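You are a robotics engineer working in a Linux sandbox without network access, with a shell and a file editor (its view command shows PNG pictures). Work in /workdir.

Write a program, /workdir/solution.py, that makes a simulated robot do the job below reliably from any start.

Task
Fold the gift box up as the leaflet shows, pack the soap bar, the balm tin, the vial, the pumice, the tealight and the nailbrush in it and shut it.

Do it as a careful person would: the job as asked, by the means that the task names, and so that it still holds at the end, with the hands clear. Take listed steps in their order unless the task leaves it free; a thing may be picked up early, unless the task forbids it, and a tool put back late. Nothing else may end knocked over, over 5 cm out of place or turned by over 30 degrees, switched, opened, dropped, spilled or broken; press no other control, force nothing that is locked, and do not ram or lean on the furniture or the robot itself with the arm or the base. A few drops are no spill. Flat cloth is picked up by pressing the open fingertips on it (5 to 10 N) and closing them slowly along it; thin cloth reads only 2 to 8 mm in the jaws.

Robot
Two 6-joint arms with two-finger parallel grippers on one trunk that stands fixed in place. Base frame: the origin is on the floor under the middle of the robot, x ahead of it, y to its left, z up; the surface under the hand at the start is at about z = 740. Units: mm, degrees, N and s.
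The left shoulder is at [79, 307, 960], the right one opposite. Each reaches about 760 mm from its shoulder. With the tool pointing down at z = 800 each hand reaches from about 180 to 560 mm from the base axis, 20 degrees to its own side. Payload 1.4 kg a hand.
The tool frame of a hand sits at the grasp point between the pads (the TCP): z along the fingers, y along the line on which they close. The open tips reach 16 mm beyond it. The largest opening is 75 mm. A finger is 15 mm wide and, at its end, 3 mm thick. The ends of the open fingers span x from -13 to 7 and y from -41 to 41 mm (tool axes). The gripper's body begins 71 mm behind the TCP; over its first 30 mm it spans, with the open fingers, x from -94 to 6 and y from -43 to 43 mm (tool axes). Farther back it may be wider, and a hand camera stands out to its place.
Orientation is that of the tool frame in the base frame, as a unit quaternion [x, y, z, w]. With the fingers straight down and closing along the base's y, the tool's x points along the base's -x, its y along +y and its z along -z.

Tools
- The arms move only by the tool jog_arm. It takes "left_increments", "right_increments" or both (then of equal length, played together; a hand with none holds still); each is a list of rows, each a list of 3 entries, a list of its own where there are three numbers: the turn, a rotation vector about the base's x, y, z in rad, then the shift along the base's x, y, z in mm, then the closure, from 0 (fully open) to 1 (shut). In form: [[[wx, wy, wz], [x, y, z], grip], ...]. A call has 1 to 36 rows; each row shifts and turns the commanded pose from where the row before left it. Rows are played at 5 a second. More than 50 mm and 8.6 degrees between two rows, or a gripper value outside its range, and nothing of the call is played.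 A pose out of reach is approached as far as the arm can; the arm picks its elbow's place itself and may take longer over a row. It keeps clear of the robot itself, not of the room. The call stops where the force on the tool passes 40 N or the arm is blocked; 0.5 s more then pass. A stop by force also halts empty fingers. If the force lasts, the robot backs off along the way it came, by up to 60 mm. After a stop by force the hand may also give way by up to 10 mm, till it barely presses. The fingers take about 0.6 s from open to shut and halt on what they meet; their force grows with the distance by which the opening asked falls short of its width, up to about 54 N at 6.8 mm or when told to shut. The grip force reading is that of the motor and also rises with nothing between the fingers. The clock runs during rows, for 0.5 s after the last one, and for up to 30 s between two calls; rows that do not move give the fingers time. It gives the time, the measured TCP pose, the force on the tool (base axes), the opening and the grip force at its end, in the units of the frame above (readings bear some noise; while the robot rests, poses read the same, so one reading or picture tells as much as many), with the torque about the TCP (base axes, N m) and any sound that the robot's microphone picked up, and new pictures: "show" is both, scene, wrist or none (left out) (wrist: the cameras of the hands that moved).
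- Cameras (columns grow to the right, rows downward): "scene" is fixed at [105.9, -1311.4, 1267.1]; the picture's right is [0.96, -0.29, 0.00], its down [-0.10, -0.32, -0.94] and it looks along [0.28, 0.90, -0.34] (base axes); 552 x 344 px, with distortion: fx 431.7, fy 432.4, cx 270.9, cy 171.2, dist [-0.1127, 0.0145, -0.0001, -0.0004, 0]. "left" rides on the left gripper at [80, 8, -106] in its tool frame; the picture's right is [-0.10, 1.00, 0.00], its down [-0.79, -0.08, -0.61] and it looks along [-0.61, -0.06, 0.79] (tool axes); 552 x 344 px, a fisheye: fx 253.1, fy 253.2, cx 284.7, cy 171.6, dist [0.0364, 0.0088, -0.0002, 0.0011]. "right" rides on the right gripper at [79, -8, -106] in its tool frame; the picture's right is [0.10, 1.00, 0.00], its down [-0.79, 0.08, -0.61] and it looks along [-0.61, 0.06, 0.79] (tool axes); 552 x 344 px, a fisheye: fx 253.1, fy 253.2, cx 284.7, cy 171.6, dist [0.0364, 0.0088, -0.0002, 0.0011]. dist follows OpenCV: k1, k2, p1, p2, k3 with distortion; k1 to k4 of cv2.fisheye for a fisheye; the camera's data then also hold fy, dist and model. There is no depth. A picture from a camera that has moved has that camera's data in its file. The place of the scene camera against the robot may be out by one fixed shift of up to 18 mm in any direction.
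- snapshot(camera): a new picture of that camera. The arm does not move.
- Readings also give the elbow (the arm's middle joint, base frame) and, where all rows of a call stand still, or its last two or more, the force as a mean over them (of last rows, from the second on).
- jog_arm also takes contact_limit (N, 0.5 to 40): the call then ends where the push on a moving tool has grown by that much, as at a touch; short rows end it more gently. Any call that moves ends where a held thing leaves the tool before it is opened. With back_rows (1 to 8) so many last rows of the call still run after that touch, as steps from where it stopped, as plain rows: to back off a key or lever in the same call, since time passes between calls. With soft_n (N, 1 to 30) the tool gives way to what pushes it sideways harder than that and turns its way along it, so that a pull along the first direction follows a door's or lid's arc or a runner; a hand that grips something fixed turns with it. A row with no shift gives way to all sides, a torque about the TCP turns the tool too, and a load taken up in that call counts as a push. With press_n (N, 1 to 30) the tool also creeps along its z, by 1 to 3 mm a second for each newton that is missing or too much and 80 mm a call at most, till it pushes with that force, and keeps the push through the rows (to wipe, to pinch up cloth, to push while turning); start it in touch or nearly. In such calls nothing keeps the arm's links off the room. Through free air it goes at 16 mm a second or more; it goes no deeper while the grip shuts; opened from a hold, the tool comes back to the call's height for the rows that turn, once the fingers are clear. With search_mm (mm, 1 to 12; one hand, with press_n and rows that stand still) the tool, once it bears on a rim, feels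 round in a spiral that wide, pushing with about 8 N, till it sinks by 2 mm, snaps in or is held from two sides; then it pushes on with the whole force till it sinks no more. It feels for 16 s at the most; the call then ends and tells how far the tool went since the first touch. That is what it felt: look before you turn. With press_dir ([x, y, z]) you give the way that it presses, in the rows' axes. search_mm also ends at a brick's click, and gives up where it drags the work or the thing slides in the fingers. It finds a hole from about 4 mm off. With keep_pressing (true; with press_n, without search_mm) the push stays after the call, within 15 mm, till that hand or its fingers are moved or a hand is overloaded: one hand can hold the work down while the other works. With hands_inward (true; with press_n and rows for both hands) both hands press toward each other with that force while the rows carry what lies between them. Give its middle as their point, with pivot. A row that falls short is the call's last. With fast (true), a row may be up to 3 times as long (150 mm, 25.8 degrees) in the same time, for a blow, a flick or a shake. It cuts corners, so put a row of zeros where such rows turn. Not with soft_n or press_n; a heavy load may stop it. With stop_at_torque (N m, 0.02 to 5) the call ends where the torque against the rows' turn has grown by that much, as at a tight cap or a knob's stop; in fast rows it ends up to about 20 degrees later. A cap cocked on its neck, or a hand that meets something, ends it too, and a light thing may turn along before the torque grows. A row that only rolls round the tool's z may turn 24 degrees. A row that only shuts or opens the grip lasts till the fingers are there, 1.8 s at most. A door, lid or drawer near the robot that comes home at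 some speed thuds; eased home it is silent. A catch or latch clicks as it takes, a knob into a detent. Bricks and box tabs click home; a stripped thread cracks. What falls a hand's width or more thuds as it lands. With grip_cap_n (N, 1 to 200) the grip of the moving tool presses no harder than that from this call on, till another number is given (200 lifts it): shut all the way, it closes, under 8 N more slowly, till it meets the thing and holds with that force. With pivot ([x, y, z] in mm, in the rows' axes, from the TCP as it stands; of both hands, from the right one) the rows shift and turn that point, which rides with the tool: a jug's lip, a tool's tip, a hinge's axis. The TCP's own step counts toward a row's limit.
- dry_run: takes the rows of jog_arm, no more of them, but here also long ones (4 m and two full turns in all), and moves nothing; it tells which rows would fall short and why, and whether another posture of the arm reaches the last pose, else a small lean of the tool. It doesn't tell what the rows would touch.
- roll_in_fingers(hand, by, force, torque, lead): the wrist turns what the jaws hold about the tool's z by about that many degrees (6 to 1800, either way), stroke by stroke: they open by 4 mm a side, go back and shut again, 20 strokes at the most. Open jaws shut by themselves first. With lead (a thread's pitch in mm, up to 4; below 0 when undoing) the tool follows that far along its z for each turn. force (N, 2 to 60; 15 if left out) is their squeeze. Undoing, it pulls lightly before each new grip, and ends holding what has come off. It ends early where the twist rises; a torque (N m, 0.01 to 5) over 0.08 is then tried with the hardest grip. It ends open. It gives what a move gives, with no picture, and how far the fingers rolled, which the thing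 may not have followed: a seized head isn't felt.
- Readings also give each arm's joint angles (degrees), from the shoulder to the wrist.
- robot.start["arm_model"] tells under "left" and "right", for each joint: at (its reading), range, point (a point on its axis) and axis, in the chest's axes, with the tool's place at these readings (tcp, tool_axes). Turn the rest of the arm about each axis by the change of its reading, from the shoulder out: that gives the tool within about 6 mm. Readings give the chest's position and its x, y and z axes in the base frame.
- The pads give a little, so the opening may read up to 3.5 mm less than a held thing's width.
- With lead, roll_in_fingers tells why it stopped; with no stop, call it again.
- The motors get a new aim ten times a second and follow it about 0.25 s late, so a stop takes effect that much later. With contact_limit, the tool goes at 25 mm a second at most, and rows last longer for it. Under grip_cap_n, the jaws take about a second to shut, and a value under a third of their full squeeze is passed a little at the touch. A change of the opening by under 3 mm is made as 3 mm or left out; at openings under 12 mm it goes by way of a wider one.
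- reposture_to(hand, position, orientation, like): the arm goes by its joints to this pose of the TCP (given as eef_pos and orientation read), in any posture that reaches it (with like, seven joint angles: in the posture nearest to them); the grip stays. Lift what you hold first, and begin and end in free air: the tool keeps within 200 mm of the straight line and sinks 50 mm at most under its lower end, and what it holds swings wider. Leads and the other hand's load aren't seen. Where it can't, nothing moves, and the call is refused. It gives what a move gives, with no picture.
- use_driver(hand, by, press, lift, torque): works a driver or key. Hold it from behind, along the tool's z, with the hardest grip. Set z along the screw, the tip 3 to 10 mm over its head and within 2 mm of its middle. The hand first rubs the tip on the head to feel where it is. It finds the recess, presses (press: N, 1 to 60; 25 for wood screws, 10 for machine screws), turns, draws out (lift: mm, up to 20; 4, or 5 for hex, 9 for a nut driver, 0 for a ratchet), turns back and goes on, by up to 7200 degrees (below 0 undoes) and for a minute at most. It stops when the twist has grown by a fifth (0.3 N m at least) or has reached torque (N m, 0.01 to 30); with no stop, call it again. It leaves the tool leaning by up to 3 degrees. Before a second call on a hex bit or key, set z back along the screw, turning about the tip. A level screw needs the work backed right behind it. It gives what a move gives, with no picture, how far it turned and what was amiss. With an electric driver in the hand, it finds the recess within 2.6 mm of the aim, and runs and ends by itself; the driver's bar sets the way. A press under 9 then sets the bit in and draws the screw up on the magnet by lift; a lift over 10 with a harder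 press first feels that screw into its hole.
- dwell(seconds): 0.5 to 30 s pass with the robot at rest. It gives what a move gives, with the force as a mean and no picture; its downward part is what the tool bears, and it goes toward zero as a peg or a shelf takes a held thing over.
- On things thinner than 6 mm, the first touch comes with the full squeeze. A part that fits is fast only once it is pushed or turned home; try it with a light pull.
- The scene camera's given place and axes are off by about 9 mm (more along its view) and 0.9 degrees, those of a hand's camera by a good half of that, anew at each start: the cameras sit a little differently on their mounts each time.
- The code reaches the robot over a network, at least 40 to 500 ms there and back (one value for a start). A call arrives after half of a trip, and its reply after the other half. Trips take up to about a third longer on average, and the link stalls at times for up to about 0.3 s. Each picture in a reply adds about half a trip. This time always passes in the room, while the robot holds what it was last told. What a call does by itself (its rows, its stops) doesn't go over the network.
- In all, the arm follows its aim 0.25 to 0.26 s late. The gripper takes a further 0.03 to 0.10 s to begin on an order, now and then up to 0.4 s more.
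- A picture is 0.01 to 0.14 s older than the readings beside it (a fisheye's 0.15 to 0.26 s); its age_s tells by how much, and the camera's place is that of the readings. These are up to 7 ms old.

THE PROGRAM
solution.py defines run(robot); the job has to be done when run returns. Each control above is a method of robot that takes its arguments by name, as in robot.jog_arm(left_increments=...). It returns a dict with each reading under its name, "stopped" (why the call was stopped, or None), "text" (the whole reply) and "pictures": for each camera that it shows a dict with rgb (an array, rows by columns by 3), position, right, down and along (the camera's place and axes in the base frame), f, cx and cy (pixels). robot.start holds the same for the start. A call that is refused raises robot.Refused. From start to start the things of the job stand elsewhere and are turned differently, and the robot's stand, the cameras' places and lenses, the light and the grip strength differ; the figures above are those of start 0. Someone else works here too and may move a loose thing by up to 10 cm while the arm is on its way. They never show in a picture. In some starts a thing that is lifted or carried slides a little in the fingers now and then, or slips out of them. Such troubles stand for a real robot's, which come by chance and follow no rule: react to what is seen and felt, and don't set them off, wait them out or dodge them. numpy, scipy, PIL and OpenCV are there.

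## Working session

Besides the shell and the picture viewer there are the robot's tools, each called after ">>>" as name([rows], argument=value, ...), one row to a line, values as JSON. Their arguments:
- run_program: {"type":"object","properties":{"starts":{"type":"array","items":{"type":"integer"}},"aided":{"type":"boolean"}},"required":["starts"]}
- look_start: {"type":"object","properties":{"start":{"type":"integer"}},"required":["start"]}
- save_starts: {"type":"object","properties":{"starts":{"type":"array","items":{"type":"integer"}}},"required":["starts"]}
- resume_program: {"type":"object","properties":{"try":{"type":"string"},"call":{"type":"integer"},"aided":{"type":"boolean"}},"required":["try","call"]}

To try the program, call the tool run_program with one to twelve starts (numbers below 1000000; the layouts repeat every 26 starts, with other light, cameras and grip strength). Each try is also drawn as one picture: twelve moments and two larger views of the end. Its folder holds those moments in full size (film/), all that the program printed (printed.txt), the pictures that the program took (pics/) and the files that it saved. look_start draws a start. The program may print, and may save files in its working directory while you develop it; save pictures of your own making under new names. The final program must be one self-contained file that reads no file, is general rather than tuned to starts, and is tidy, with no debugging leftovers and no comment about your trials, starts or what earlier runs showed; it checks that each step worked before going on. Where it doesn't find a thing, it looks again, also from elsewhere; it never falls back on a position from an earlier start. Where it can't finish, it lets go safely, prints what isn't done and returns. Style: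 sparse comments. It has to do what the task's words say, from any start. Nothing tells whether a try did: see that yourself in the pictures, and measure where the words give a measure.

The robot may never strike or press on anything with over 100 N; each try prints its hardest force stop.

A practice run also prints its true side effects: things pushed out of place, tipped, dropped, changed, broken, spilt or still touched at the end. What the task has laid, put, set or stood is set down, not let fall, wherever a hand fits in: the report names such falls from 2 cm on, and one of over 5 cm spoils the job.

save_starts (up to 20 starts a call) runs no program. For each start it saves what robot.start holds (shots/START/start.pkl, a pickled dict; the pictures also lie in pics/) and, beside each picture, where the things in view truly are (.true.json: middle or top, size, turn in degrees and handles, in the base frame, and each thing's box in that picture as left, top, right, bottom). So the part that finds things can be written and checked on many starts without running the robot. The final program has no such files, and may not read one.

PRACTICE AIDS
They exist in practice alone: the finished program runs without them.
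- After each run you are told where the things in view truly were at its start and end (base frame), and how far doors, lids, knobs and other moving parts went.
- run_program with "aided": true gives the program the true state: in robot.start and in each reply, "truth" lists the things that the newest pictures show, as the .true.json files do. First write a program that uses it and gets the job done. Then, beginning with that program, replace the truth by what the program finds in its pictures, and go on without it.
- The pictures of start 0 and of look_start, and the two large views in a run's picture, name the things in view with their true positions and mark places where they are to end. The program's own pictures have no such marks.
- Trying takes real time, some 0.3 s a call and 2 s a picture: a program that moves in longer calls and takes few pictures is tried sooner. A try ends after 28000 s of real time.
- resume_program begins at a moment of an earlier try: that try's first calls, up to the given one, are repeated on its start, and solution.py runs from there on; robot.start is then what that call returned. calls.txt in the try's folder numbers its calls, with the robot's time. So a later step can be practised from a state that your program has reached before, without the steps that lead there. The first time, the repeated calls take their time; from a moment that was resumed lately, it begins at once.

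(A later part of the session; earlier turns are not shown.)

```bash
cd /workdir; cat > solution.py <<'E'
import numpy as np, pickle, time, os
from scipy.spatial.transform import Rotation as Rot

def run(robot):
    print(os.getcwd(), os.listdir('.'), os.path.exists('/workdir/shots'))
    print([k for k in dir(robot) if not k.startswith('_')])
    st=robot.start
    print(st.keys())
    if 'truth' in st:
        print(st['truth'])
    state={'r':st}
    def pose(h): 
        r=state['r']; return np.array(r[h+'_eef_pos']), Rot.from_quat(r[h+'_orientation'])
    def go(h,p,R,g=0,show=None):
        p0,R0=pose(h)
        w=(R*R0.inv()).as_rotvec(); d=np.array(p)-p0
        n=int(max(np.ceil(np.linalg.norm(d)/30),np.ceil(np.degrees(np.linalg.norm(w))/6),1))
        rows=[[list(w/n),list(d/n),g]]*n+[[[0,0,0],[0,0,0],g]]*2
        kw={h+'_increments':rows}
        if show: kw['show']=show
        r=robot.jog_arm(**kw); state['r']=r
        print('goal',p,'got',r[h+'_eef_pos'],r[h+'_orientation'],r['stopped'],r[h+'_joint angles'],r[h+'_contact_force'],r['time'])
        return r
    D=Rot.from_quat([0,1,0,0])
    r=go('right',[430,-100,1000],D,show='both')
    print(r['text'])
    print(r.keys())
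    if 'truth' in r: print(r['truth'])
    go('right',[600,-100,1020],Rot.from_euler('y',-45,degrees=True)*D,show='both')
    go('right',[720,-100,1020],Rot.from_euler('y',-45,degrees=True)*D,show='both')
    go('right',[740,-160,980],Rot.from_euler('y',-45,degrees=True)*D,show='both')
    go('right',[740,-30,980],Rot.from_euler('y',-45,degrees=True)*D,show='both')
    go('right',[500,-100,1000],Rot.from_euler('y',-30,degrees=True)*D,show='both')
    r=robot.snapshot(camera='right'); print(r.keys(), r['text'])
E
```

```text
(no output)
```

>>> run_program(starts=[0], aided=true)

```text
start 0: the program ran to its end; ended at 10 s after 7 calls; force stops 0; side effects: none; picture: runs/003_start0/film.png
truly, at the start (base frame, mm): gift box middle [391.0, -101.0, 741.0], turned -90.0 degrees; soap bar middle [638.0, 149.0, 757.0], turned 87.0 degrees; gift box inside top [393.0, -101.0, 743.0], turned -90.0 degrees; balm tin middle [553.0, 159.0, 757.0], turned 73.0 degrees; vial middle [469.0, 170.0, 757.0], turned 80.0 degrees; pumice middle [527.0, -402.0, 757.0], turned -39.0 degrees; tealight middle [483.0, -475.0, 756.0], turned -31.0 degrees; nailbrush middle [439.0, -548.0, 757.0], turned -25.0 degrees; gift box right front ear middle [288.0, -231.0, 741.0], turned to -0.0 degrees (shut 90.0, open 0.0); gift box right side middle [390.0, -232.0, 741.0], turned to 0.0 degrees (shut 90.0, open 0.0); yellow t-shirt middle [542.0, 431.0, 773.0], its own corners (two of the hem, then the upper outer ends) [[557.0, 475.0, 741.0], [561.0, 420.0, 741.0], [561.0, 332.0, 741.0], [491.0, 476.0, 741.0]], the middle of its top edge [540.0, 401.0, 797.0], 19% lying open; gift box front wall middle [290.0, -100.0, 741.0], turned to -0.0 degrees (shut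 90.0, open 0.0); gift box wall top middle [262.0, -100.0, 741.0], turned to -0.0 degrees (shut 90.0, open 0.0); gift box inner wall middle [235.0, -99.0, 741.0], turned to -0.0 degrees (shut 90.0, open 0.0); gift box right back ear middle [491.0, -232.0, 741.0], turned to 0.0 degrees (shut 90.0, open 0.0); gift box back wall middle [492.0, -101.0, 741.0], turned to -0.0 degrees (shut 90.0, open 0.0)
truly, at the end (base frame, mm): gift box middle [391.0, -101.0, 741.0], turned -90.0 degrees; soap bar middle [638.0, 149.0, 757.0], turned 87.0 degrees; gift box inside top [393.0, -101.0, 743.0], turned -90.0 degrees; balm tin middle [553.0, 159.0, 757.0], turned 73.0 degrees; vial middle [469.0, 170.0, 757.0], turned 80.0 degrees; pumice middle [527.0, -402.0, 757.0], turned -39.0 degrees; tealight middle [483.0, -475.0, 756.0], turned -31.0 degrees; nailbrush middle [439.0, -548.0, 757.0], turned -25.0 degrees; gift box back wall middle [492.0, -101.0, 741.0], turned to -0.0 degrees (shut 90.0, open 0.0); gift box lid middle [588.0, -102.0, 741.0], turned to 0.0 degrees (shut 90.0, open 0.0); gift box right back ear middle [491.0, -232.0, 741.0], turned to 0.0 degrees (shut 90.0, open 0.0); gift box left back ear middle [493.0, 30.0, 741.0], turned to 0.0 degrees (shut 90.0, open 0.0); gift box right lid wing middle [591.0, -223.0, 741.0], turned to 0.0 degrees (shut 90.0, open 0.0); gift box left lid wing middle [592.0, 19.0, 741.0], turned to 0.0 degrees (shut 90.0, open 0.0); yellow t-shirt middle [542.0, 431.0, 773.0], its own corners (two of the hem, then the upper outer ends) [[557.0, 475.0, 741.0], [561.0, 420.0, 741.0], [561.0, 332.0, 741.0], [491.0, 476.0, 741.0]], the middle of its top edge [540.0, 401.0, 797.0], 19% lying open; gift box right side middle [390.0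, -232.0, 741.0], turned to 0.0 degrees (shut 90.0, open 0.0)
truly, parts that move: gift box right front ear turns from 90 (shut) to 0 (open) degrees: -0 at the start, -0 to -0 on the way, -0 at the end; gift box right side turns from 90 (shut) to 0 (open) degrees: 0 at the start, 0 to 0 on the way, 0 at the end; gift box front wall turns from 90 (shut) to 0 (open) degrees: -0 at the start, -0 to -0 on the way, -0 at the end; gift box wall top turns from 90 (shut) to 0 (open) degrees: -0 at the start, -0 to -0 on the way, -0 at the end; gift box inner wall turns from 90 (shut) to 0 (open) degrees: -0 at the start, -0 to -0 on the way, -0 at the end; gift box right back ear turns from 90 (shut) to 0 (open) degrees: 0 at the start, 0 to 0 on the way, 0 at the end; gift box back wall turns from 90 (shut) to 0 (open) degrees: -0 at the start, -0 to -0 on the way, -0 at the end; gift box lid turns from 90 (shut) to 0 (open) degrees: 0 at the start, 0 to 0 on the way, 0 at the end
 -232.0, 741.0], 'moves': 'turns', 'axis': [-1.0, 0.01, 0.0], 'pivot': [390.0, -207.0, 741.0], 'now': 0.0, 'shut_open': [90.0, 0.0]}, {'name': 'gift box front wall', 'centre': [290.0, -100.0, 741.0], 'moves': 'turns', 'axis': [0.01, 1.0, 0.0], 'pivot': [315.0, -100.0, 741.0], 'now': -0.0, 'shut_open': [90.0, 0.0]}, {'name': 'gift box right front ear', 'centre': [288.0, -231.0, 741.0], 'handles': [[265.0, -226.0, 741.0]], 'moves': 'turns', 'axis': [0.01, 1.0, 0.0], 'pivot': [317.0, -232.0, 741.0], 'now': -0.0, 'shut_open': [90.0, 0.0]}, {'name': 'gift box back wall', 'centre': [492.0, -101.0, 741.0], 'moves': 'turns', 'axis': [-0.01, -1.0, 0.0], 'pivot': [468.0, -101.0, 741.0], 'now': -0.0, 'shut_open': [90.0, 0.0]}, {'name': 'gift box right back ear', 'centre': [491.0, -232.0, 741.0], 'handles': [[512.0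, -228.0, 741.0]], 'moves': 'turns', 'axis': [-0.01, -1.0, 0.0], 'pivot': [463.0, -233.0, 741.0], 'now': 0.0, 'shut_open': [90.0, 0.0]}, {'name': 'gift box wall top', 'centre': [262.0, -100.0, 741.0], 'moves': 'turns', 'axis': [0.01, 1.0, 0.0], 'pivot': [266.0, -100.0, 741.0], 'now': -0.0, 'shut_open': [90.0, 0.0]}, {'name': 'yellow t-shirt', 'centre': [542.0, 431.0, 773.0], 'corners': [[548.0, 318.0, 749.0], [649.0, 398.0, 742.0], [566.0, 531.0, 748.0], [454.0, 445.0, 787.0]], 'top_z': 854.0, 'own_corners': [[557.0, 475.0, 741.0], [561.0, 420.0, 741.0], [561.0, 332.0, 741.0], [491.0, 476.0, 741.0]], 'lies_open': 0.19, 'neck': [540.0, 401.0, 797.0]}, {'name': 'gift box inner wall', 'centre': [235.0, -99.0, 741.0], 'handles': [[218.0, -99.0, 741.0]], 'moves': 'turns', 'axis': [0.01, 1.0, 0.0], 'pivot': [259.0, -100.0, 741.0], 'now': -0.0, 'shut_open': [90.0, 0.0]}]
goal [600, -100, 1020] got [596.2, -101.0, 1018.8] [0.004, 0.925, 0.001, 0.38] None [23.8, 43.2, 0.0, 44.4, 50.3, 106.5, 17.8] [-1.9, -1.2, -0.7] 4.2
goal [720, -100, 1020] got [619.5, -98.8, 1023.5] [0.003, 0.923, 0.002, 0.386] None [23.0, 57.0, 0.0, 17.8, 62.1, 106.1, 17.0] [-4.3, -1.0, 0.1] 5.5
goal [740, -160, 980] got [622.9, -101.6, 1020.7] [0.0, 0.922, 0.002, 0.386] None [22.6, 58.1, 0.0, 16.4, 62.3, 105.7, 16.3] [-3.5, -1.3, 0.4] 6.6
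goal [740, -30, 980] got [623.2, -101.1, 1020.9] [0.0, 0.922, 0.003, 0.387] None [22.6, 58.5, 0.0, 15.7, 62.5, 105.7, 16.4] [-1.1, -0.3, 0.3] 7.8
goal [500, -100, 1000] got [503.6, -103.7, 996.1] [-0.003, 0.968, -0.007, 0.252] None [26.4, 33.9, 0.0, 58.5, 61.3, 103.2, 23.0] [2.1, 0.7, 1.8] 10.0
dict_keys(['stopped', 'text', 'taken', 'truth', 'pictures']) taken
```

```bash
cd /workdir; ls runs/003_start0 runs/003_start0/pics runs/003_start0/film; cut -c1-400 runs/003_start0/printed.txt | head -40; cat runs/003_start0/calls.txt | cut -c1-200; cat > dev/mont.py <<'E'
import sys,cv2,numpy as np
def mont(files,out,cols=2,scale=1.0):
    ims=[cv2.imread(f) for f in files]
    h,w=ims[0].shape[:2]
    o=[]
    for f,im in zip(files,ims):
        im=cv2.resize(im,(int(w*scale),int(h*scale)),interpolation=cv2.INTER_CUBIC if scale>1 else cv2.INTER_AREA)
        cv2.putText(im,f.split('/')[-1][:-4],(3,14),0,0.45,(0,0,0),3);cv2.putText(im,f.split('/')[-1][:-4],(3,14),0,0.45,(0,255,255),1)
        o.append(im)
    while len(o)%cols: o.append(np.zeros_like(o[0]))
    cv2.imwrite(out,np.vstack([np.hstack(o[i:i+cols]) for i in range(0,len(o),cols)]))
if __name__=='__main__':
    mont(sys.argv[4:],sys.argv[1],int(sys.argv[2]),float(sys.argv[3]))
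E
python3 dev/mont.py tmp/m.png 3 1 runs/003_start0/pics/00[1236]*.png
```

```text
runs/003_start0:
calls.txt
film
film.png
pics
printed.txt
solution.py

runs/003_start0/film:
00_0s.png
01_1s.png
02_1s.png
03_4s.png
04_5s.png
05_5s.png
06_7s.png
07_7s.png
08_8s.png
09_10s.png
10_10s.png
11_10s.png

runs/003_start0/pics:
000_left.json
000_left.png
000_right.json
000_right.png
000_scene.json
000_scene.png
001_right.json
001_right.png
001_scene.json
001_scene.png
002_right.json
002_right.png
002_scene.json
002_scene.png
003_right.json
003_right.png
003_scene.json
003_scene.png
004_right.json
004_right.png
004_scene.json
004_scene.png
005_right.json
005_right.png
005_scene.json
005_scene.png
006_right.json
006_right.png
006_scene.json
006_scene.png
007_right.json
007_right.png
/workdir/runs/003_start0 ['.link', 'solution.py', 'printed.txt', 'pics'] True
['Refused', 'start']
dict_keys(['stopped', 'text', 'time', 'left_eef_pos', 'left_orientation', 'left_contact_force', 'left_wrist_torque', 'left_grip_width', 'left_finger_force', 'left_joint angles', 'left_elbow', 'right_eef_pos', 'right_orientation', 'right_contact_force', 'right_wrist_torque', 'right_grip_width', 'right_finger_force', 'right_joint angles', 'right_elbow', 'chest position', 'chest axes', 'truth', 'pict
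[{'name': 'gift box', 'centre': [391.0, -101.0, 741.0], 'size': [213.0, 153.0, 3.0], 'yaw': -90.0, 'tilt': 0, 'foot_top_z': [740.0, 743.0]}, {'name': 'soap bar', 'centre': [638.0, 149.0, 757.0], 'size': [55.0, 36.0, 19.0], 'yaw': 87.0, 'tilt': 0, 'foot_top_z': [748.0, 767.0]}, {'name': 'gift box inside', 'top': [393.0, -101.0, 743.0], 'size': [186.0, 116.0], 'yaw': -90.0}, {'name': 'balm tin', 'ce
goal [430, -100, 1000] got [379.1, -164.1, 1006.3] [0.0, 1.0, 0.0, 0.005] None [20.6, 26.7, 0.0, 65.4, 87.4, 90.2, 20.6] [-2.2, -1.3, -1.5] 1.4
time: 1.4
left_eef_pos: [298.1, 400.1, 950.6]
left_orientation: [-0.001, 1.0, 0.004, -0.004]
left_contact_force: [0.0, -0.2, 0.6]
left_wrist_torque: [-0.01, -0.01, 0.0]
left_grip_width: 75.0
left_finger_force: 0.1
left_joint angles: [-19.2, 6.6, 0.0, 104.4, 69.3, 90.6, -19.1]
left_elbow: [107.1, 317.0, 1221.9]
right_eef_pos: [379.1, -164.1, 1006.3]
right_orientation: [0.0, 1.0, 0.0, 0.005]
right_contact_force: [-2.2, -1.3, -1.5]
right_wrist_torque: [0.01, -0.03, 0.05]
right_grip_width: 75.0
right_finger_force: 0.0
right_joint angles: [20.6, 26.7, 0.0, 65.4, 87.4, 90.2, 20.6]
right_elbow: [189.9, -251.1, 1195.8]
right hand out of reach, approached as far as the arm can: row 4 (row 4: joint 4 at its end (1 is at the shoulder); short by 28.0 mm and 0.0 degrees)
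right joints allow a turn about the tool's z of: [100.0, -140.0]
chest position: [0.0, -0.1, 960.1]
chest axes: [[1.0, 0.0, 0.0], [0.0, 1.0, 0.0], [0.0, 0.0, 1.0]]
dict_keys(['stopped', 'text', 'time', 'left_eef_pos', 'left_orientation', 'left_contact_force', 'left_wrist_torque', 'left_grip_width', 'left_finger_force', 'left_joint angles', 'left_elbow', 'right_eef_pos', 'right_orientation', 'right_contact_force', 'right_wrist_torque', 'right_grip_width', 'right_finger_force', 'right_joint angles', 'right_elbow', 'right hand out of reach, approached as far as
[{'name': 'gift box', 'centre': [391.0, -101.0, 741.0], 'size': [213.0, 153.0, 3.0], 'yaw': -90.0, 'tilt': 0, 'foot_top_z': [740.0, 743.0]}, {'name': 'soap bar', 'centre': [638.0, 149.0, 757.0], 'size': [55.0, 36.0, 19.0], 'yaw': 87.0, 'tilt': 0, 'foot_top_z': [748.0, 767.0]}, {'name': 'gift box inside', 'top': [393.0, -101.0, 743.0], 'size': [186.0, 116.0], 'yaw': -90.0}, {'name': 'balm tin', 'ce
goal [600, -100, 1020] got [596.2, -101.0, 1018.8] [0.004, 0.925, 0.001, 0.38] None [23.8, 43.2, 0.0, 44.4, 50.3, 106.5, 17.8] [-1.9, -1.2, -0.7] 4.2
goal [720, -100, 1020] got [619.5, -98.8, 1023.5] [0.003, 0.923, 0.002, 0.386] None [23.0, 57.0, 0.0, 17.8, 62.1, 106.1, 17.0] [-4.3, -1.0, 0.1] 5.5
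goal [740, -160, 980] got [622.9, -101.6, 1020.7] [0.0, 0.922, 0.002, 0.386] None [22.6, 58.1, 0.0, 16.4, 62.3, 105.7, 16.3] [-3.5, -1.3, 0.4] 6.6
goal [740, -30, 980] got [623.2, -101.1, 1020.9] [0.0, 0.922, 0.003, 0.387] None [22.6, 58.5, 0.0, 15.7, 62.5, 105.7, 16.4] [-1.1, -0.3, 0.3] 7.8
goal [500, -100, 1000] got [503.6, -103.7, 996.1] [-0.003, 0.968, -0.007, 0.252] None [26.4, 33.9, 0.0, 58.5, 61.3, 103.2, 23.0] [2.1, 0.7, 1.8] 10.0
dict_keys(['stopped', 'text', 'taken', 'truth', 'pictures']) taken
1 1.4 s jog_arm
2 4.2 s jog_arm
3 5.5 s jog_arm
4 6.6 s jog_arm
5 7.8 s jog_arm
6 10.0 s jog_arm
7 10.3 s snapshot
```

View /workdir/tmp/m.png

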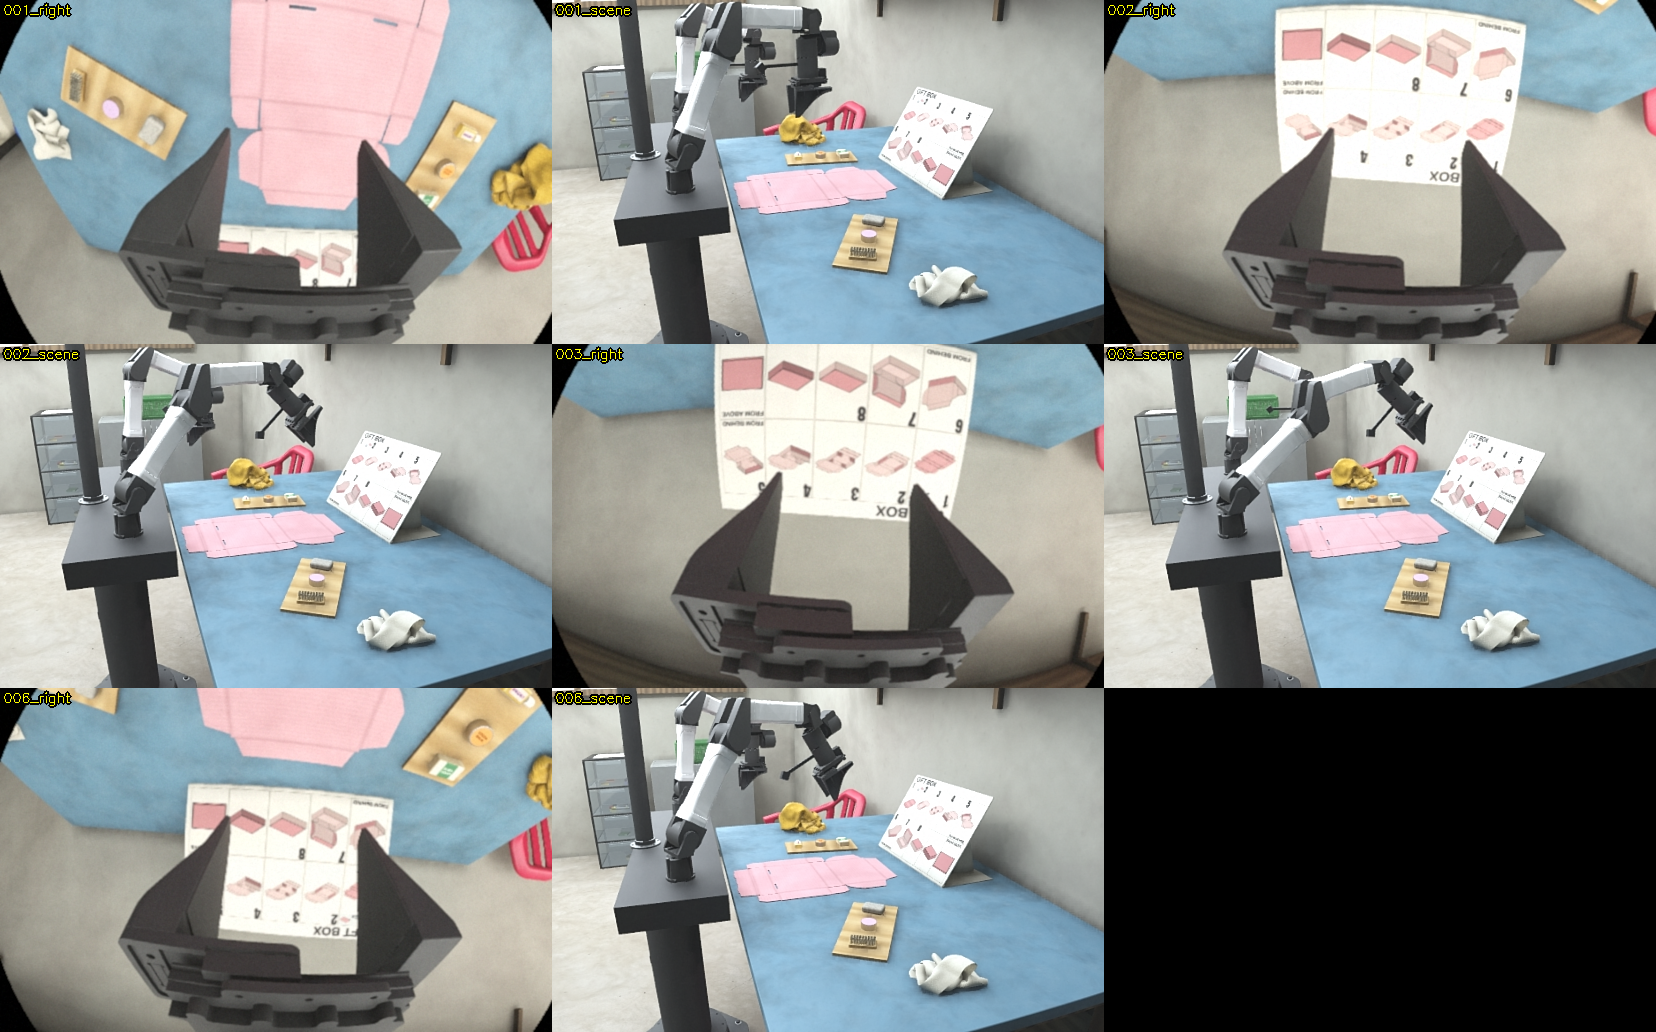

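```bash
cd /workdir; cat > dev/kin.py <<'E'
import numpy as np
from scipy.spatial.transform import Rotation as Rot

def rotv(v):
    return Rot.from_rotvec(v).as_matrix()

def axis_turn(a, t):
    K = np.array([[0, -a[2], a[1]], [a[2], 0, -a[0]], [-a[1], a[0], 0]])
    return np.eye(3) + np.sin(t) * K + (1 - np.cos(t)) * K @ K

class Chain:
    def __init__(self, model, chest):
        use = [i for i, a in enumerate(model['axis']) if np.linalg.norm(a) > 0.5]
        self.use = use
        self.q0 = np.radians(model['at'])[use]
        self.lo, self.hi = np.radians(model['range'])[use].T
        self.pt = np.array(model['point'])[use] + chest
        ax = np.array(model['axis'])[use]
        self.ax = ax / np.linalg.norm(ax, axis=1)[:, None]
        self.p0 = np.array(model['tcp']) + chest
        self.R0 = Rot.from_matrix(np.array(model['tool_axes']).T).as_matrix()

    def fk(self, q):
        R, t = np.eye(3), np.zeros(3)
        pts, axs = [], []
        for a, c, d in zip(self.ax, self.pt, q - self.q0):
            pts.append(R @ c + t)
            axs.append(R @ a)
            Q = axis_turn(a, d)
            t = t + R @ (c - Q @ c)
            R = R @ Q
        return R @ self.p0 + t, R @ self.R0, np.array(pts), np.array(axs)

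    def ik(self, p, R, q):
        q = q.copy()
        for _ in range(60):
            pp, RR, pts, axs = self.fk(q)
            e = np.r_[p - pp, 200 * Rot.from_matrix(R @ RR.T).as_rotvec()]
            if np.linalg.norm(e) < 0.05:
                break
            J = np.vstack([np.cross(axs, pp - pts).T, 200 * axs.T])
            d = J.T @ np.linalg.solve(J @ J.T + 25 * np.eye(6), e)
            q = q + d * min(1, 0.4 / np.abs(d).max())
        margin = np.degrees(np.minimum(q - self.lo, self.hi - q))
        return q, np.linalg.norm(e), margin
E
cat > dev/t1.py <<'E'
import sys; sys.path.insert(0,'/workdir/dev')
from kin import *
import pickle
np.set_printoptions(precision=1,suppress=True,linewidth=150)
s=pickle.load(open('/workdir/shots/0/start.pkl','rb'))
c=Chain(s['arm_model']['right'],np.array(s['chest position']))
for q in [[23.8, 43.2, 0.0, 44.4, 50.3, 106.5, 17.8],[22.6, 58.5, 0.0, 15.7, 62.5, 105.7, 16.4],[26.4, 33.9, 0.0, 58.5, 61.3, 103.2, 23.0]]:
    p,R,pts,axs=c.fk(np.radians(q)[c.use]); print(p,Rot.from_matrix(R).as_quat().round(3).tolist())
p,R,pts,axs=c.fk(np.radians([0,0,90,0,90,0]));print(p,R,pts,axs,sep='\n')
D=np.diag([-1.,1,-1])
q0=np.radians([0,30,80,60,90,0])
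for pitch in [-45,-30,-15,0,15,30,45,60,75,90]:
    row=[]
    for z in [745,800,850,900,950,1000]:
        ok=[]
        for r in range(40,760,10):
            q,e,m=c.ik(np.array([60+r,-300,z]),rotv([0,-np.radians(pitch),0])@D,q0)
            if e<0.5 and m.min()>2 and q[2]>np.radians(20): ok.append(r)
        row.append(f'{z}:{min(ok)}-{max(ok)}' if ok else f'{z}:-')
    print(pitch,row)
E
python3 dev/t1.py
```

```text
[ 596.3 -101.1 1018.5] [0.003, 0.925, 0.001, 0.38]
[ 623.5 -101.3 1020.6] [0.001, 0.922, 0.002, 0.387]
[ 503.4 -103.7  995.9] [-0.003, 0.968, -0.007, 0.252]
[ 565.3 -300.1 1240. ]
[[-0.  0.  1.]
 [ 0.  1. -0.]
 [-1.  0. -0.]]
[[  60.  -300.1  919.2]
 [  80.  -300.1  960.1]
 [  80.  -300.  1224.1]
 [ 325.1 -300.1 1284.1]
 [ 399.  -300.1 1323.5]
 [ 434.4 -300.1 1284. ]]
[[ 0.  0.  1.]
 [ 0.  1.  0.]
 [ 0.  1. -0.]
 [ 0.  1. -0.]
 [-0.  0. -1.]
 [ 1. -0. -0.]]
-45 ['745:40-270', '800:40-250', '850:40-220', '900:40-160', '950:-', '1000:-']
-30 ['745:40-350', '800:40-330', '850:40-300', '900:40-250', '950:80-110', '1000:-']
-15 ['745:40-420', '800:40-410', '850:40-390', '900:40-350', '950:50-280', '1000:-']
0 ['745:70-490', '800:40-480', '850:40-470', '900:40-450', '950:40-410', '1000:110-340']
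15 ['745:130-550', '800:90-540', '850:40-530', '900:40-520', '950:40-490', '1000:80-460']
30 ['745:200-610', '800:170-610', '850:70-600', '900:50-580', '950:40-560', '1000:60-540']
45 ['745:260-670', '800:250-670', '850:190-660', '900:120-650', '950:80-630', '1000:50-610']
60 ['745:340-710', '800:300-720', '850:290-710', '900:190-710', '950:160-690', '1000:120-680']
75 ['745:480-740', '800:430-750', '850:350-750', '900:330-750', '950:220-740', '1000:200-730']
90 ['745:600-740', '800:580-750', '850:540-750', '900:480-750', '950:350-750', '1000:310-750']
```

```bash
cd /workdir; cat > dev/cam.py <<'E'
import numpy as np, cv2, json
def load(path):
    c=json.load(open(path.replace('.png','.json')))
    c={k:(np.array(v) if isinstance(v,list) else v) for k,v in c.items()}
    c['rgb']=cv2.imread(path)[:,:,::-1].copy()
    return c
def Rc(c): return np.array([c['right'],c['down'],c['along']]).T
def proj_cam(c,X):
    X=np.atleast_2d(X)
    d=c['dist']
    if c['model']=='fisheye':
        r=np.hypot(X[:,0],X[:,1])+1e-9; t=np.arctan2(r,X[:,2])
        td=t*(1+d[0]*t**2+d[1]*t**4+d[2]*t**6+d[3]*t**8)
        x,y=X[:,0]/r*td,X[:,1]/r*td
    else:
        a,b=X[:,0]/X[:,2],X[:,1]/X[:,2]; r2=a*a+b*b
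        k=1+d[0]*r2+d[1]*r2**2+d[4]*r2**3
        x=a*k+2*d[2]*a*b+d[3]*(r2+2*a*a); y=b*k+d[2]*(r2+2*b*b)+2*d[3]*a*b
    return np.c_[c['f']*x+c['cx'],c['fy']*y+c['cy']]
def proj(c,P): return proj_cam(c,(np.atleast_2d(P)-c['position'])@Rc(c))
def rays_cam(c,uv):
    uv=np.atleast_2d(uv).astype(float)
    K=np.array([[c['f'],0,c['cx']],[0,c['fy'],c['cy']],[0,0,1]])
    if c['model']=='fisheye':
        x=(uv[:,0]-c['cx'])/c['f'];y=(uv[:,1]-c['cy'])/c['fy'];td=np.hypot(x,y)+1e-9;t=td.copy();d=c['dist']
        for _ in range(10): t=td/(1+d[0]*t**2+d[1]*t**4+d[2]*t**6+d[3]*t**8)
        return np.c_[x/td*np.sin(t),y/td*np.sin(t),np.cos(t)]
    n=cv2.undistortPoints(uv[:,None],K,c['dist'])[:,0]
    v=np.c_[n,np.ones(len(n))]
    return v/np.linalg.norm(v,axis=1)[:,None]
def rays(c,uv): return rays_cam(c,uv)@Rc(c).T
def onz(c,uv,z):
    r=rays(c,uv); return c['position']+r*((z-c['position'][2])/r[:,2])[:,None]
def topview(c,x0,x1,y0,y1,z,s):
    xs=np.arange(x1,x0,-s); ys=np.arange(y1,y0,-s)
    X,Y=np.meshgrid(xs,ys,indexing='ij')
    uv=proj(c,np.c_[X.ravel(),Y.ravel(),np.full(X.size,z)]).reshape(*X.shape,2).astype(np.float32)
    return cv2.remap(c['rgb'],uv[...,0],uv[...,1],cv2.INTER_CUBIC)
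E
python3 - <<'E'
import sys; sys.path.insert(0,'/workdir/dev')
from cam import *
c=load('shots/0/pics/000_scene.png')
print(onz(c,[[391,198],[327,157],[164,140],[213,343]],740))
ims=[topview(load(f'shots/{i}/pics/000_scene.png'),0,1100,-700,700,740,2.6) for i in [1,16,9,3,7,13]]
cv2.imwrite('tmp/m.png',np.vstack([np.hstack(ims[:3]),np.hstack(ims[3:])])[:,:,::-1])
E
```

```text
[[ 820.34003531 -253.33282902  740.        ]
 [ 798.45659049  184.91858105  740.        ]
 [ 193.14820966  635.11457678  740.        ]
 [ 182.71052383 -719.23027345  740.        ]]
```

View /workdir/tmp/m.png

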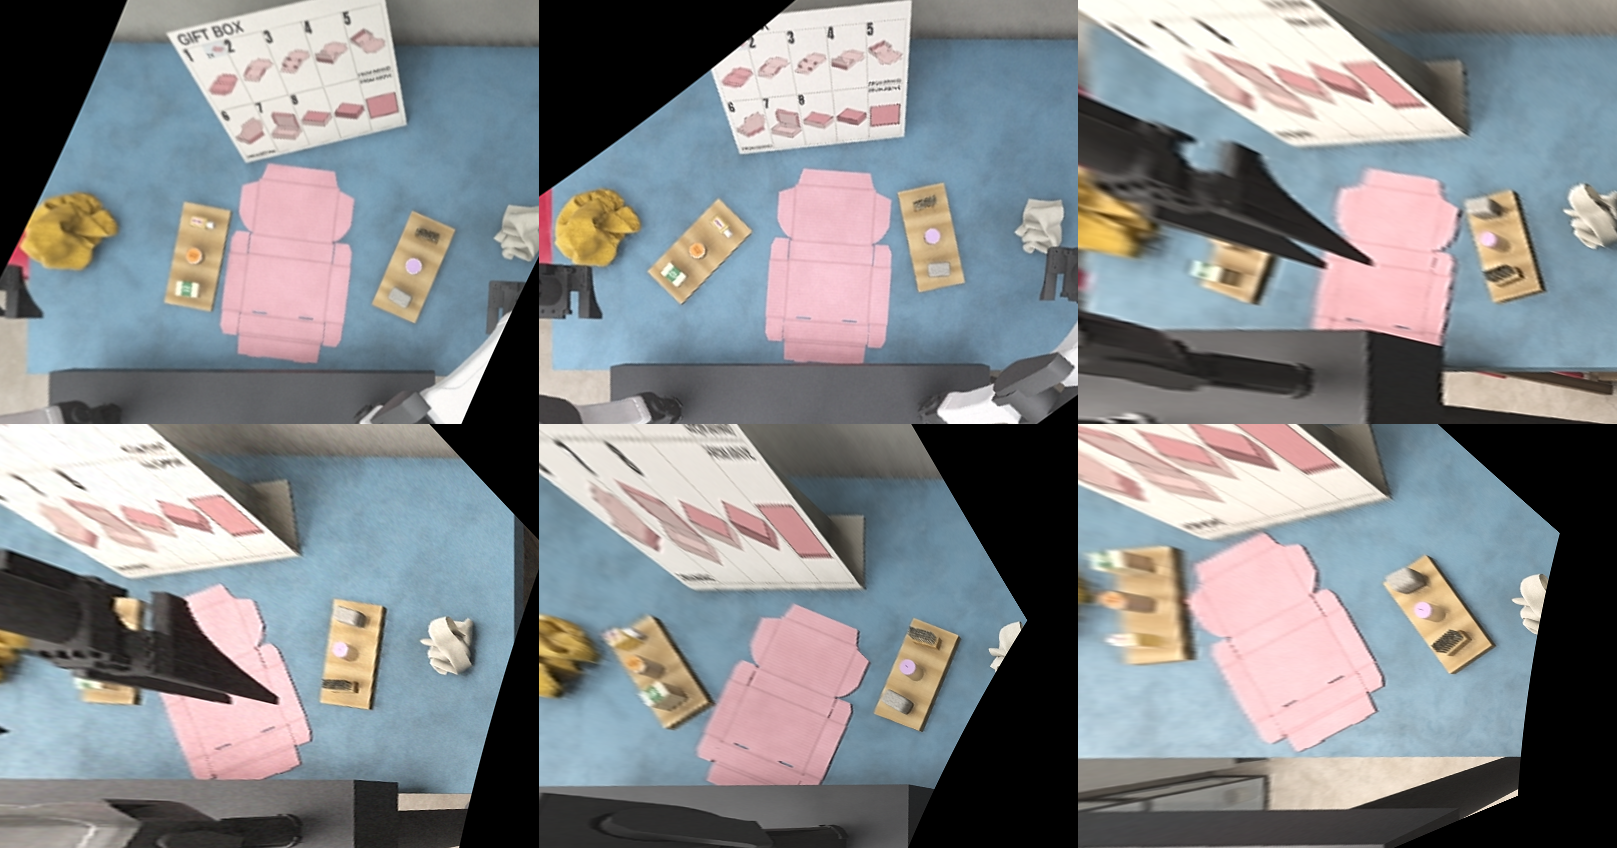

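```bash
cd /workdir; cat > solution.py <<'E'
import sys; sys.path.insert(0,'/workdir/dev')
from kin import *
def run(robot):
    st=robot.start
    state={'r':st}
    def pose(h): 
        r=state['r']; return np.array(r[h+'_eef_pos']), Rot.from_quat(r[h+'_orientation'])
    def go(h,p,R,g=0,show=None):
        p0,R0=pose(h)
        w=(R*R0.inv()).as_rotvec(); d=np.array(p)-p0
        n=int(max(np.ceil(np.linalg.norm(d)/30),np.ceil(np.degrees(np.linalg.norm(w))/6),1))
        rows=[[list(w/n),list(d/n),g]]*n+[[[0,0,0],[0,0,0],g]]*3
        kw={h+'_increments':rows}
        if show: kw['show']=show
        r=robot.jog_arm(**kw); state['r']=r
        print('goal',p,'got',r[h+'_eef_pos'],r['stopped'],r[h+'_contact_force'],r['time'])
        return r
    D=Rot.from_quat([0,1,0,0])
    P=lambda a,y=0:Rot.from_euler('z',y,degrees=True)*Rot.from_euler('y',-a,degrees=True)*D
    go('right',[450,-300,980],P(30))
    for y in (-200,-120,-40): go('right',[690,y,930],P(55,10),show='wrist')
    for y in (-40,-120,-200): go('right',[700,y,1010],P(68,10),show='wrist')
    go('right',[450,-300,980],P(30))
    go('left',[450,300,980],P(30))
    for y in (130,50): go('left',[690,y,930],P(55,-10),show='wrist')
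    for y in (50,130): go('left',[700,y,1010],P(68,-10),show='wrist')
E
```

```text
(no output)
```

>>> run_program(starts=[16])

```text
start 16: the program ran to its end; ended at 30 s after 13 calls; force stops 0; side effects: none; picture: runs/004_start16/film.png
truly, at the start (base frame, mm): gift box middle [340.0, -57.0, 741.0], turned -94.0 degrees; soap bar middle [382.0, 328.0, 757.0], turned -130.0 degrees; gift box inside top [341.0, -57.0, 743.0], turned -94.0 degrees; balm tin middle [443.0, 269.0, 757.0], turned -144.0 degrees; vial middle [503.0, 210.0, 757.0], turned -137.0 degrees; pumice middle [396.0, -337.0, 757.0], turned 94.0 degrees; tealight middle [479.0, -319.0, 756.0], turned 102.0 degrees; nailbrush middle [562.0, -301.0, 757.0], turned 108.0 degrees; muslin middle [505.0, -603.0, 754.0], its own corners [[494.0, -533.0, 741.0], [440.0, -578.0, 741.0], [534.0, -641.0, 767.0], [579.0, -571.0, 741.0]], 22% lying open; yellow t-shirt middle [492.0, 531.0, 773.0], its own corners (two of the hem, then the upper outer ends) [[507.0, 575.0, 741.0], [512.0, 520.0, 741.0], [511.0, 432.0, 741.0], [441.0, 576.0, 741.0]], the middle of its top edge [490.0, 501.0, 797.0], 19% lying open; soap board middle [443.0, 269.0, 744.0], turned -134.0 degrees; brush board middle [479.0, -319.0, 744.0], turned 102.0 degrees; gift box left front ear middle [247.0, 81.0, 741.0], turned to -0.0 degrees (shut 90.0, open 0.0); gift box right side middle [331.0, -188.0, 741.0], turned to 0.0 degrees (shut 90.0, open 0.0); gift box right back ear middle [431.0, -195.0, 741.0], turned to 0.0 degrees (shut 90.0, open 0.0); gift box left side middle [349.0, 74.0, 741.0], turned to 0.0 degrees (shut 90.0, open 0.0)
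truly, at the end (base frame, mm): gift box middle [340.0, -57.0, 741.0], turned -94.0 degrees; soap bar middle [382.0, 328.0, 757.0], turned -130.0 degrees; gift box inside top [341.0, -57.0, 743.0], turned -94.0 degrees; balm tin middle [443.0, 269.0, 757.0], turned -144.0 degrees; vial middle [503.0, 210.0, 757.0], turned -137.0 degrees; pumice middle [396.0, -337.0, 757.0], turned 94.0 degrees; tealight middle [479.0, -319.0, 756.0], turned 102.0 degrees; nailbrush middle [562.0, -301.0, 757.0], turned 108.0 degrees; brush board middle [479.0, -319.0, 744.0], turned 102.0 degrees; leaflet middle [809.0, -31.0, 873.0], turned -84.0 degrees; gift box right back ear middle [431.0, -195.0, 741.0], turned to 0.0 degrees (shut 90.0, open 0.0); gift box right lid wing middle [531.0, -192.0, 741.0], turned to 0.0 degrees (shut 90.0, open 0.0); gift box right side middle [331.0, -188.0, 741.0], turned to 0.0 degrees (shut 90.0, open 0.0); gift box left lid wing middle [548.0, 49.0, 741.0], turned to 0.0 degrees (shut 90.0, open 0.0); gift box back wall middle [441.0, -64.0, 741.0], turned to -0.0 degrees (shut 90.0, open 0.0); gift box lid flap middle [628.0, -77.0, 741.0], turned to 0.0 degrees (shut 90.0, open 0.0)
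truly, parts that move: gift box left front ear turns from 90 (shut) to 0 (open) degrees: -0 at the start, -0 to -0 on the way, -0 at the end; gift box right side turns from 90 (shut) to 0 (open) degrees: 0 at the start, 0 to 0 on the way, 0 at the end; gift box right back ear turns from 90 (shut) to 0 (open) degrees: 0 at the start, 0 to 0 on the way, 0 at the end; gift box left side turns from 90 (shut) to 0 (open) degrees: 0 at the start, 0 to 0 on the way, 0 at the end; gift box right lid wing turns from 90 (shut) to 0 (open) degrees: 0 at the start, 0 to 0 on the way, 0 at the end; gift box back wall turns from 90 (shut) to 0 (open) degrees: -0 at the start, -0 to -0 on the way, -0 at the end; gift box lid turns from 90 (shut) to 0 (open) degrees: 0 at the start, 0 to 0 on the way, 0 at the end; gift box lid flap turns from 90 (shut) to 0 (open) degrees: 0 at the start, 0 to 0 on the way, 0 at the end
goal [450, -300, 980] got [448.7, -299.7, 979.2] None [-0.2, -0.4, 0.0] 3.2
goal [690, -200, 930] got [688.4, -204.4, 934.5] None [-2.6, -0.2, -0.6] 6.2
goal [690, -120, 930] got [692.3, -119.0, 929.4] None [-2.6, -1.2, -0.4] 8.0
goal [690, -40, 930] got [687.7, -39.2, 913.0] None [2.8, 0.6, -1.2] 9.9
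goal [700, -40, 1010] got [700.7, -39.7, 1005.5] None [-0.9, -1.5, -3.6] 11.9
goal [700, -120, 1010] got [703.2, -119.3, 1025.0] None [4.0, 1.2, 0.3] 13.7
goal [700, -200, 1010] got [701.1, -199.4, 1008.2] None [2.0, 1.1, 1.0] 15.5
goal [450, -300, 980] got [449.3, -298.4, 981.8] None [-0.7, 0.4, -0.5] 18.7
goal [450, 300, 980] got [447.4, 299.4, 980.4] None [-1.1, -0.9, -0.5] 21.5
goal [690, 130, 930] got [693.3, 128.8, 934.3] None [-2.6, 1.1, -1.4] 24.9
goal [690, 50, 930] got [689.7, 50.8, 929.4] None [-3.3, 1.3, 0.0] 26.7
goal [700, 50, 1010] got [698.9, 51.0, 1001.3] None [-0.4, 0.5, -0.3] 28.5
goal [700, 130, 1010] got [702.4, 129.5, 1008.7] None [1.9, -1.0, -0.1] 30.4
```

```bash
cd /workdir; ls runs/004_start16/pics/*.png; python3 - <<'E'
import cv2,glob,numpy as np
fs=sorted(glob.glob('runs/004_start16/pics/0*.png'))[3:]
ims=[cv2.imread(f)[::-1,::-1] for f in fs]
sel=[ims[i] for i in (9,8,3,5,6,7,2,0)]
sel=[cv2.resize(i[80:344,50:500],None,fx=1.85,fy=1.85,interpolation=cv2.INTER_CUBIC) for i in sel]
cv2.imwrite('tmp/m.png',np.vstack([np.hstack(sel[0:2]),np.hstack(sel[2:4])]))
cv2.imwrite('tmp/m2.png',np.vstack([np.hstack(sel[4:6]),np.hstack(sel[6:8])]))
E
```

```text
runs/004_start16/pics/000_left.png
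runs/004_start16/pics/000_right.png
runs/004_start16/pics/000_scene.png
runs/004_start16/pics/002_right.png
runs/004_start16/pics/004_right.png
runs/004_start16/pics/005_right.png
runs/004_start16/pics/006_right.png
runs/004_start16/pics/008_right.png
runs/004_start16/pics/009_right.png
runs/004_start16/pics/013_left.png
runs/004_start16/pics/015_left.png
runs/004_start16/pics/016_left.png
runs/004_start16/pics/017_left.png
```

View /workdir/tmp/m.png

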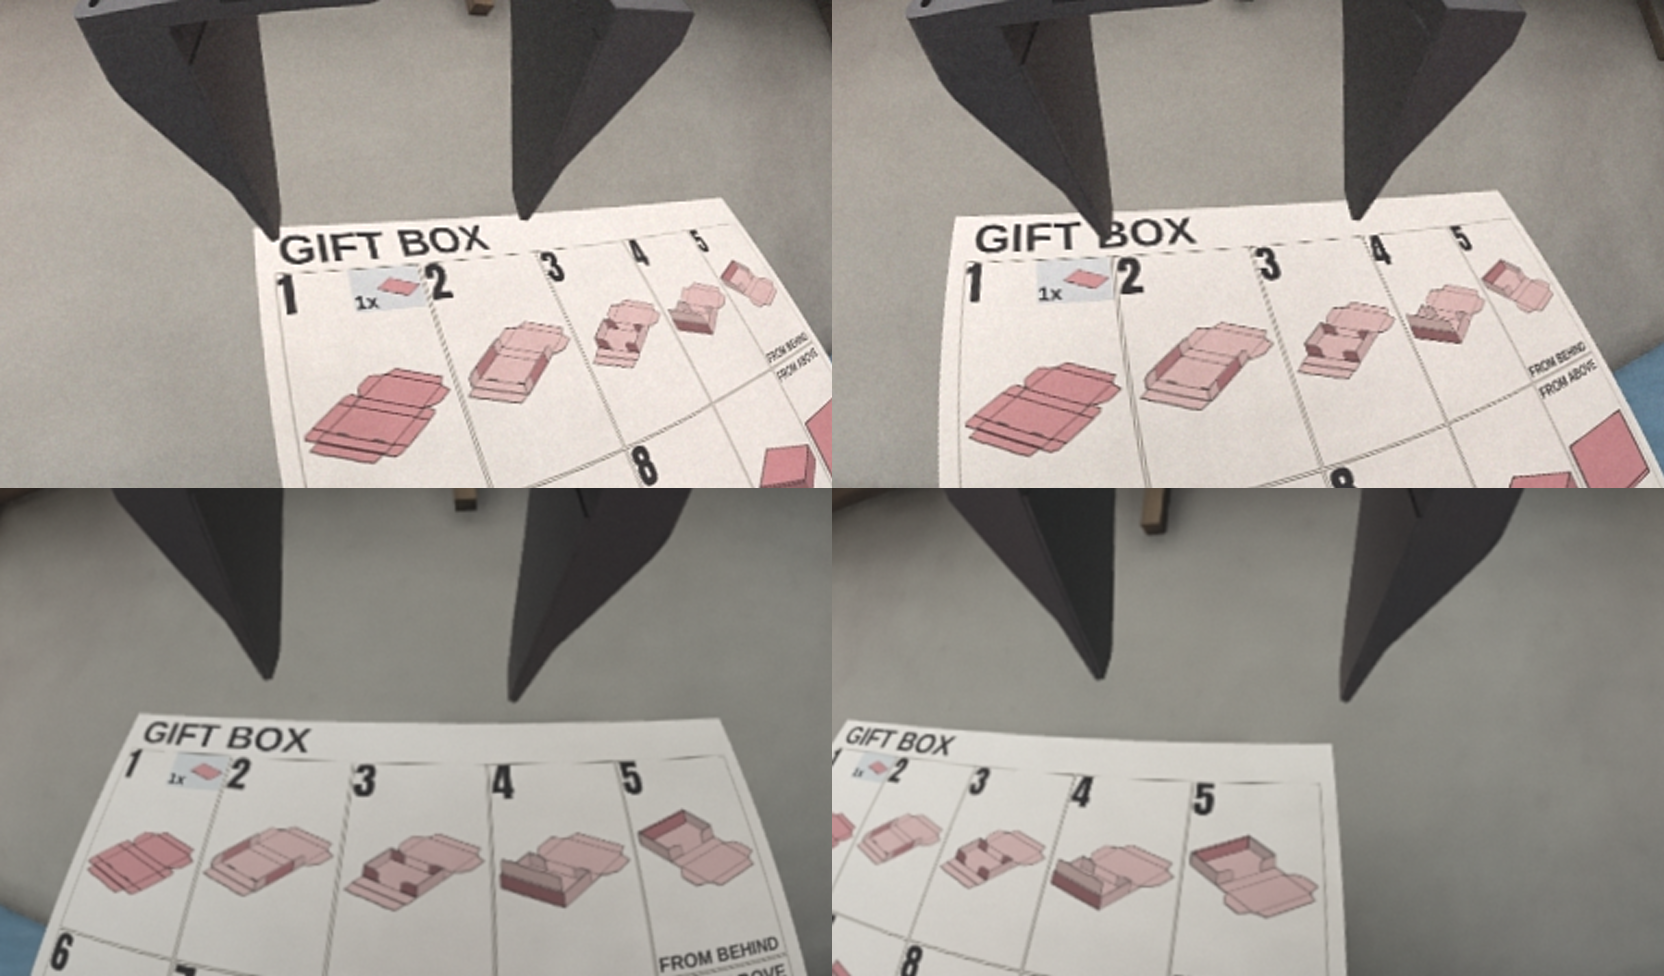

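```bash
cd /workdir; python3 - <<'E'
import cv2,glob,numpy as np
sel=[cv2.imread(f'runs/004_start16/pics/{n}.png')[::-1,::-1] for n in ('015_left','005_right')]
sel=[cv2.resize(i[110:344,130:480],None,fx=2.3,fy=2.3,interpolation=cv2.INTER_CUBIC) for i in sel]
cv2.imwrite('tmp/m.png',np.hstack(sel))
E
```

```text
(no output)
```

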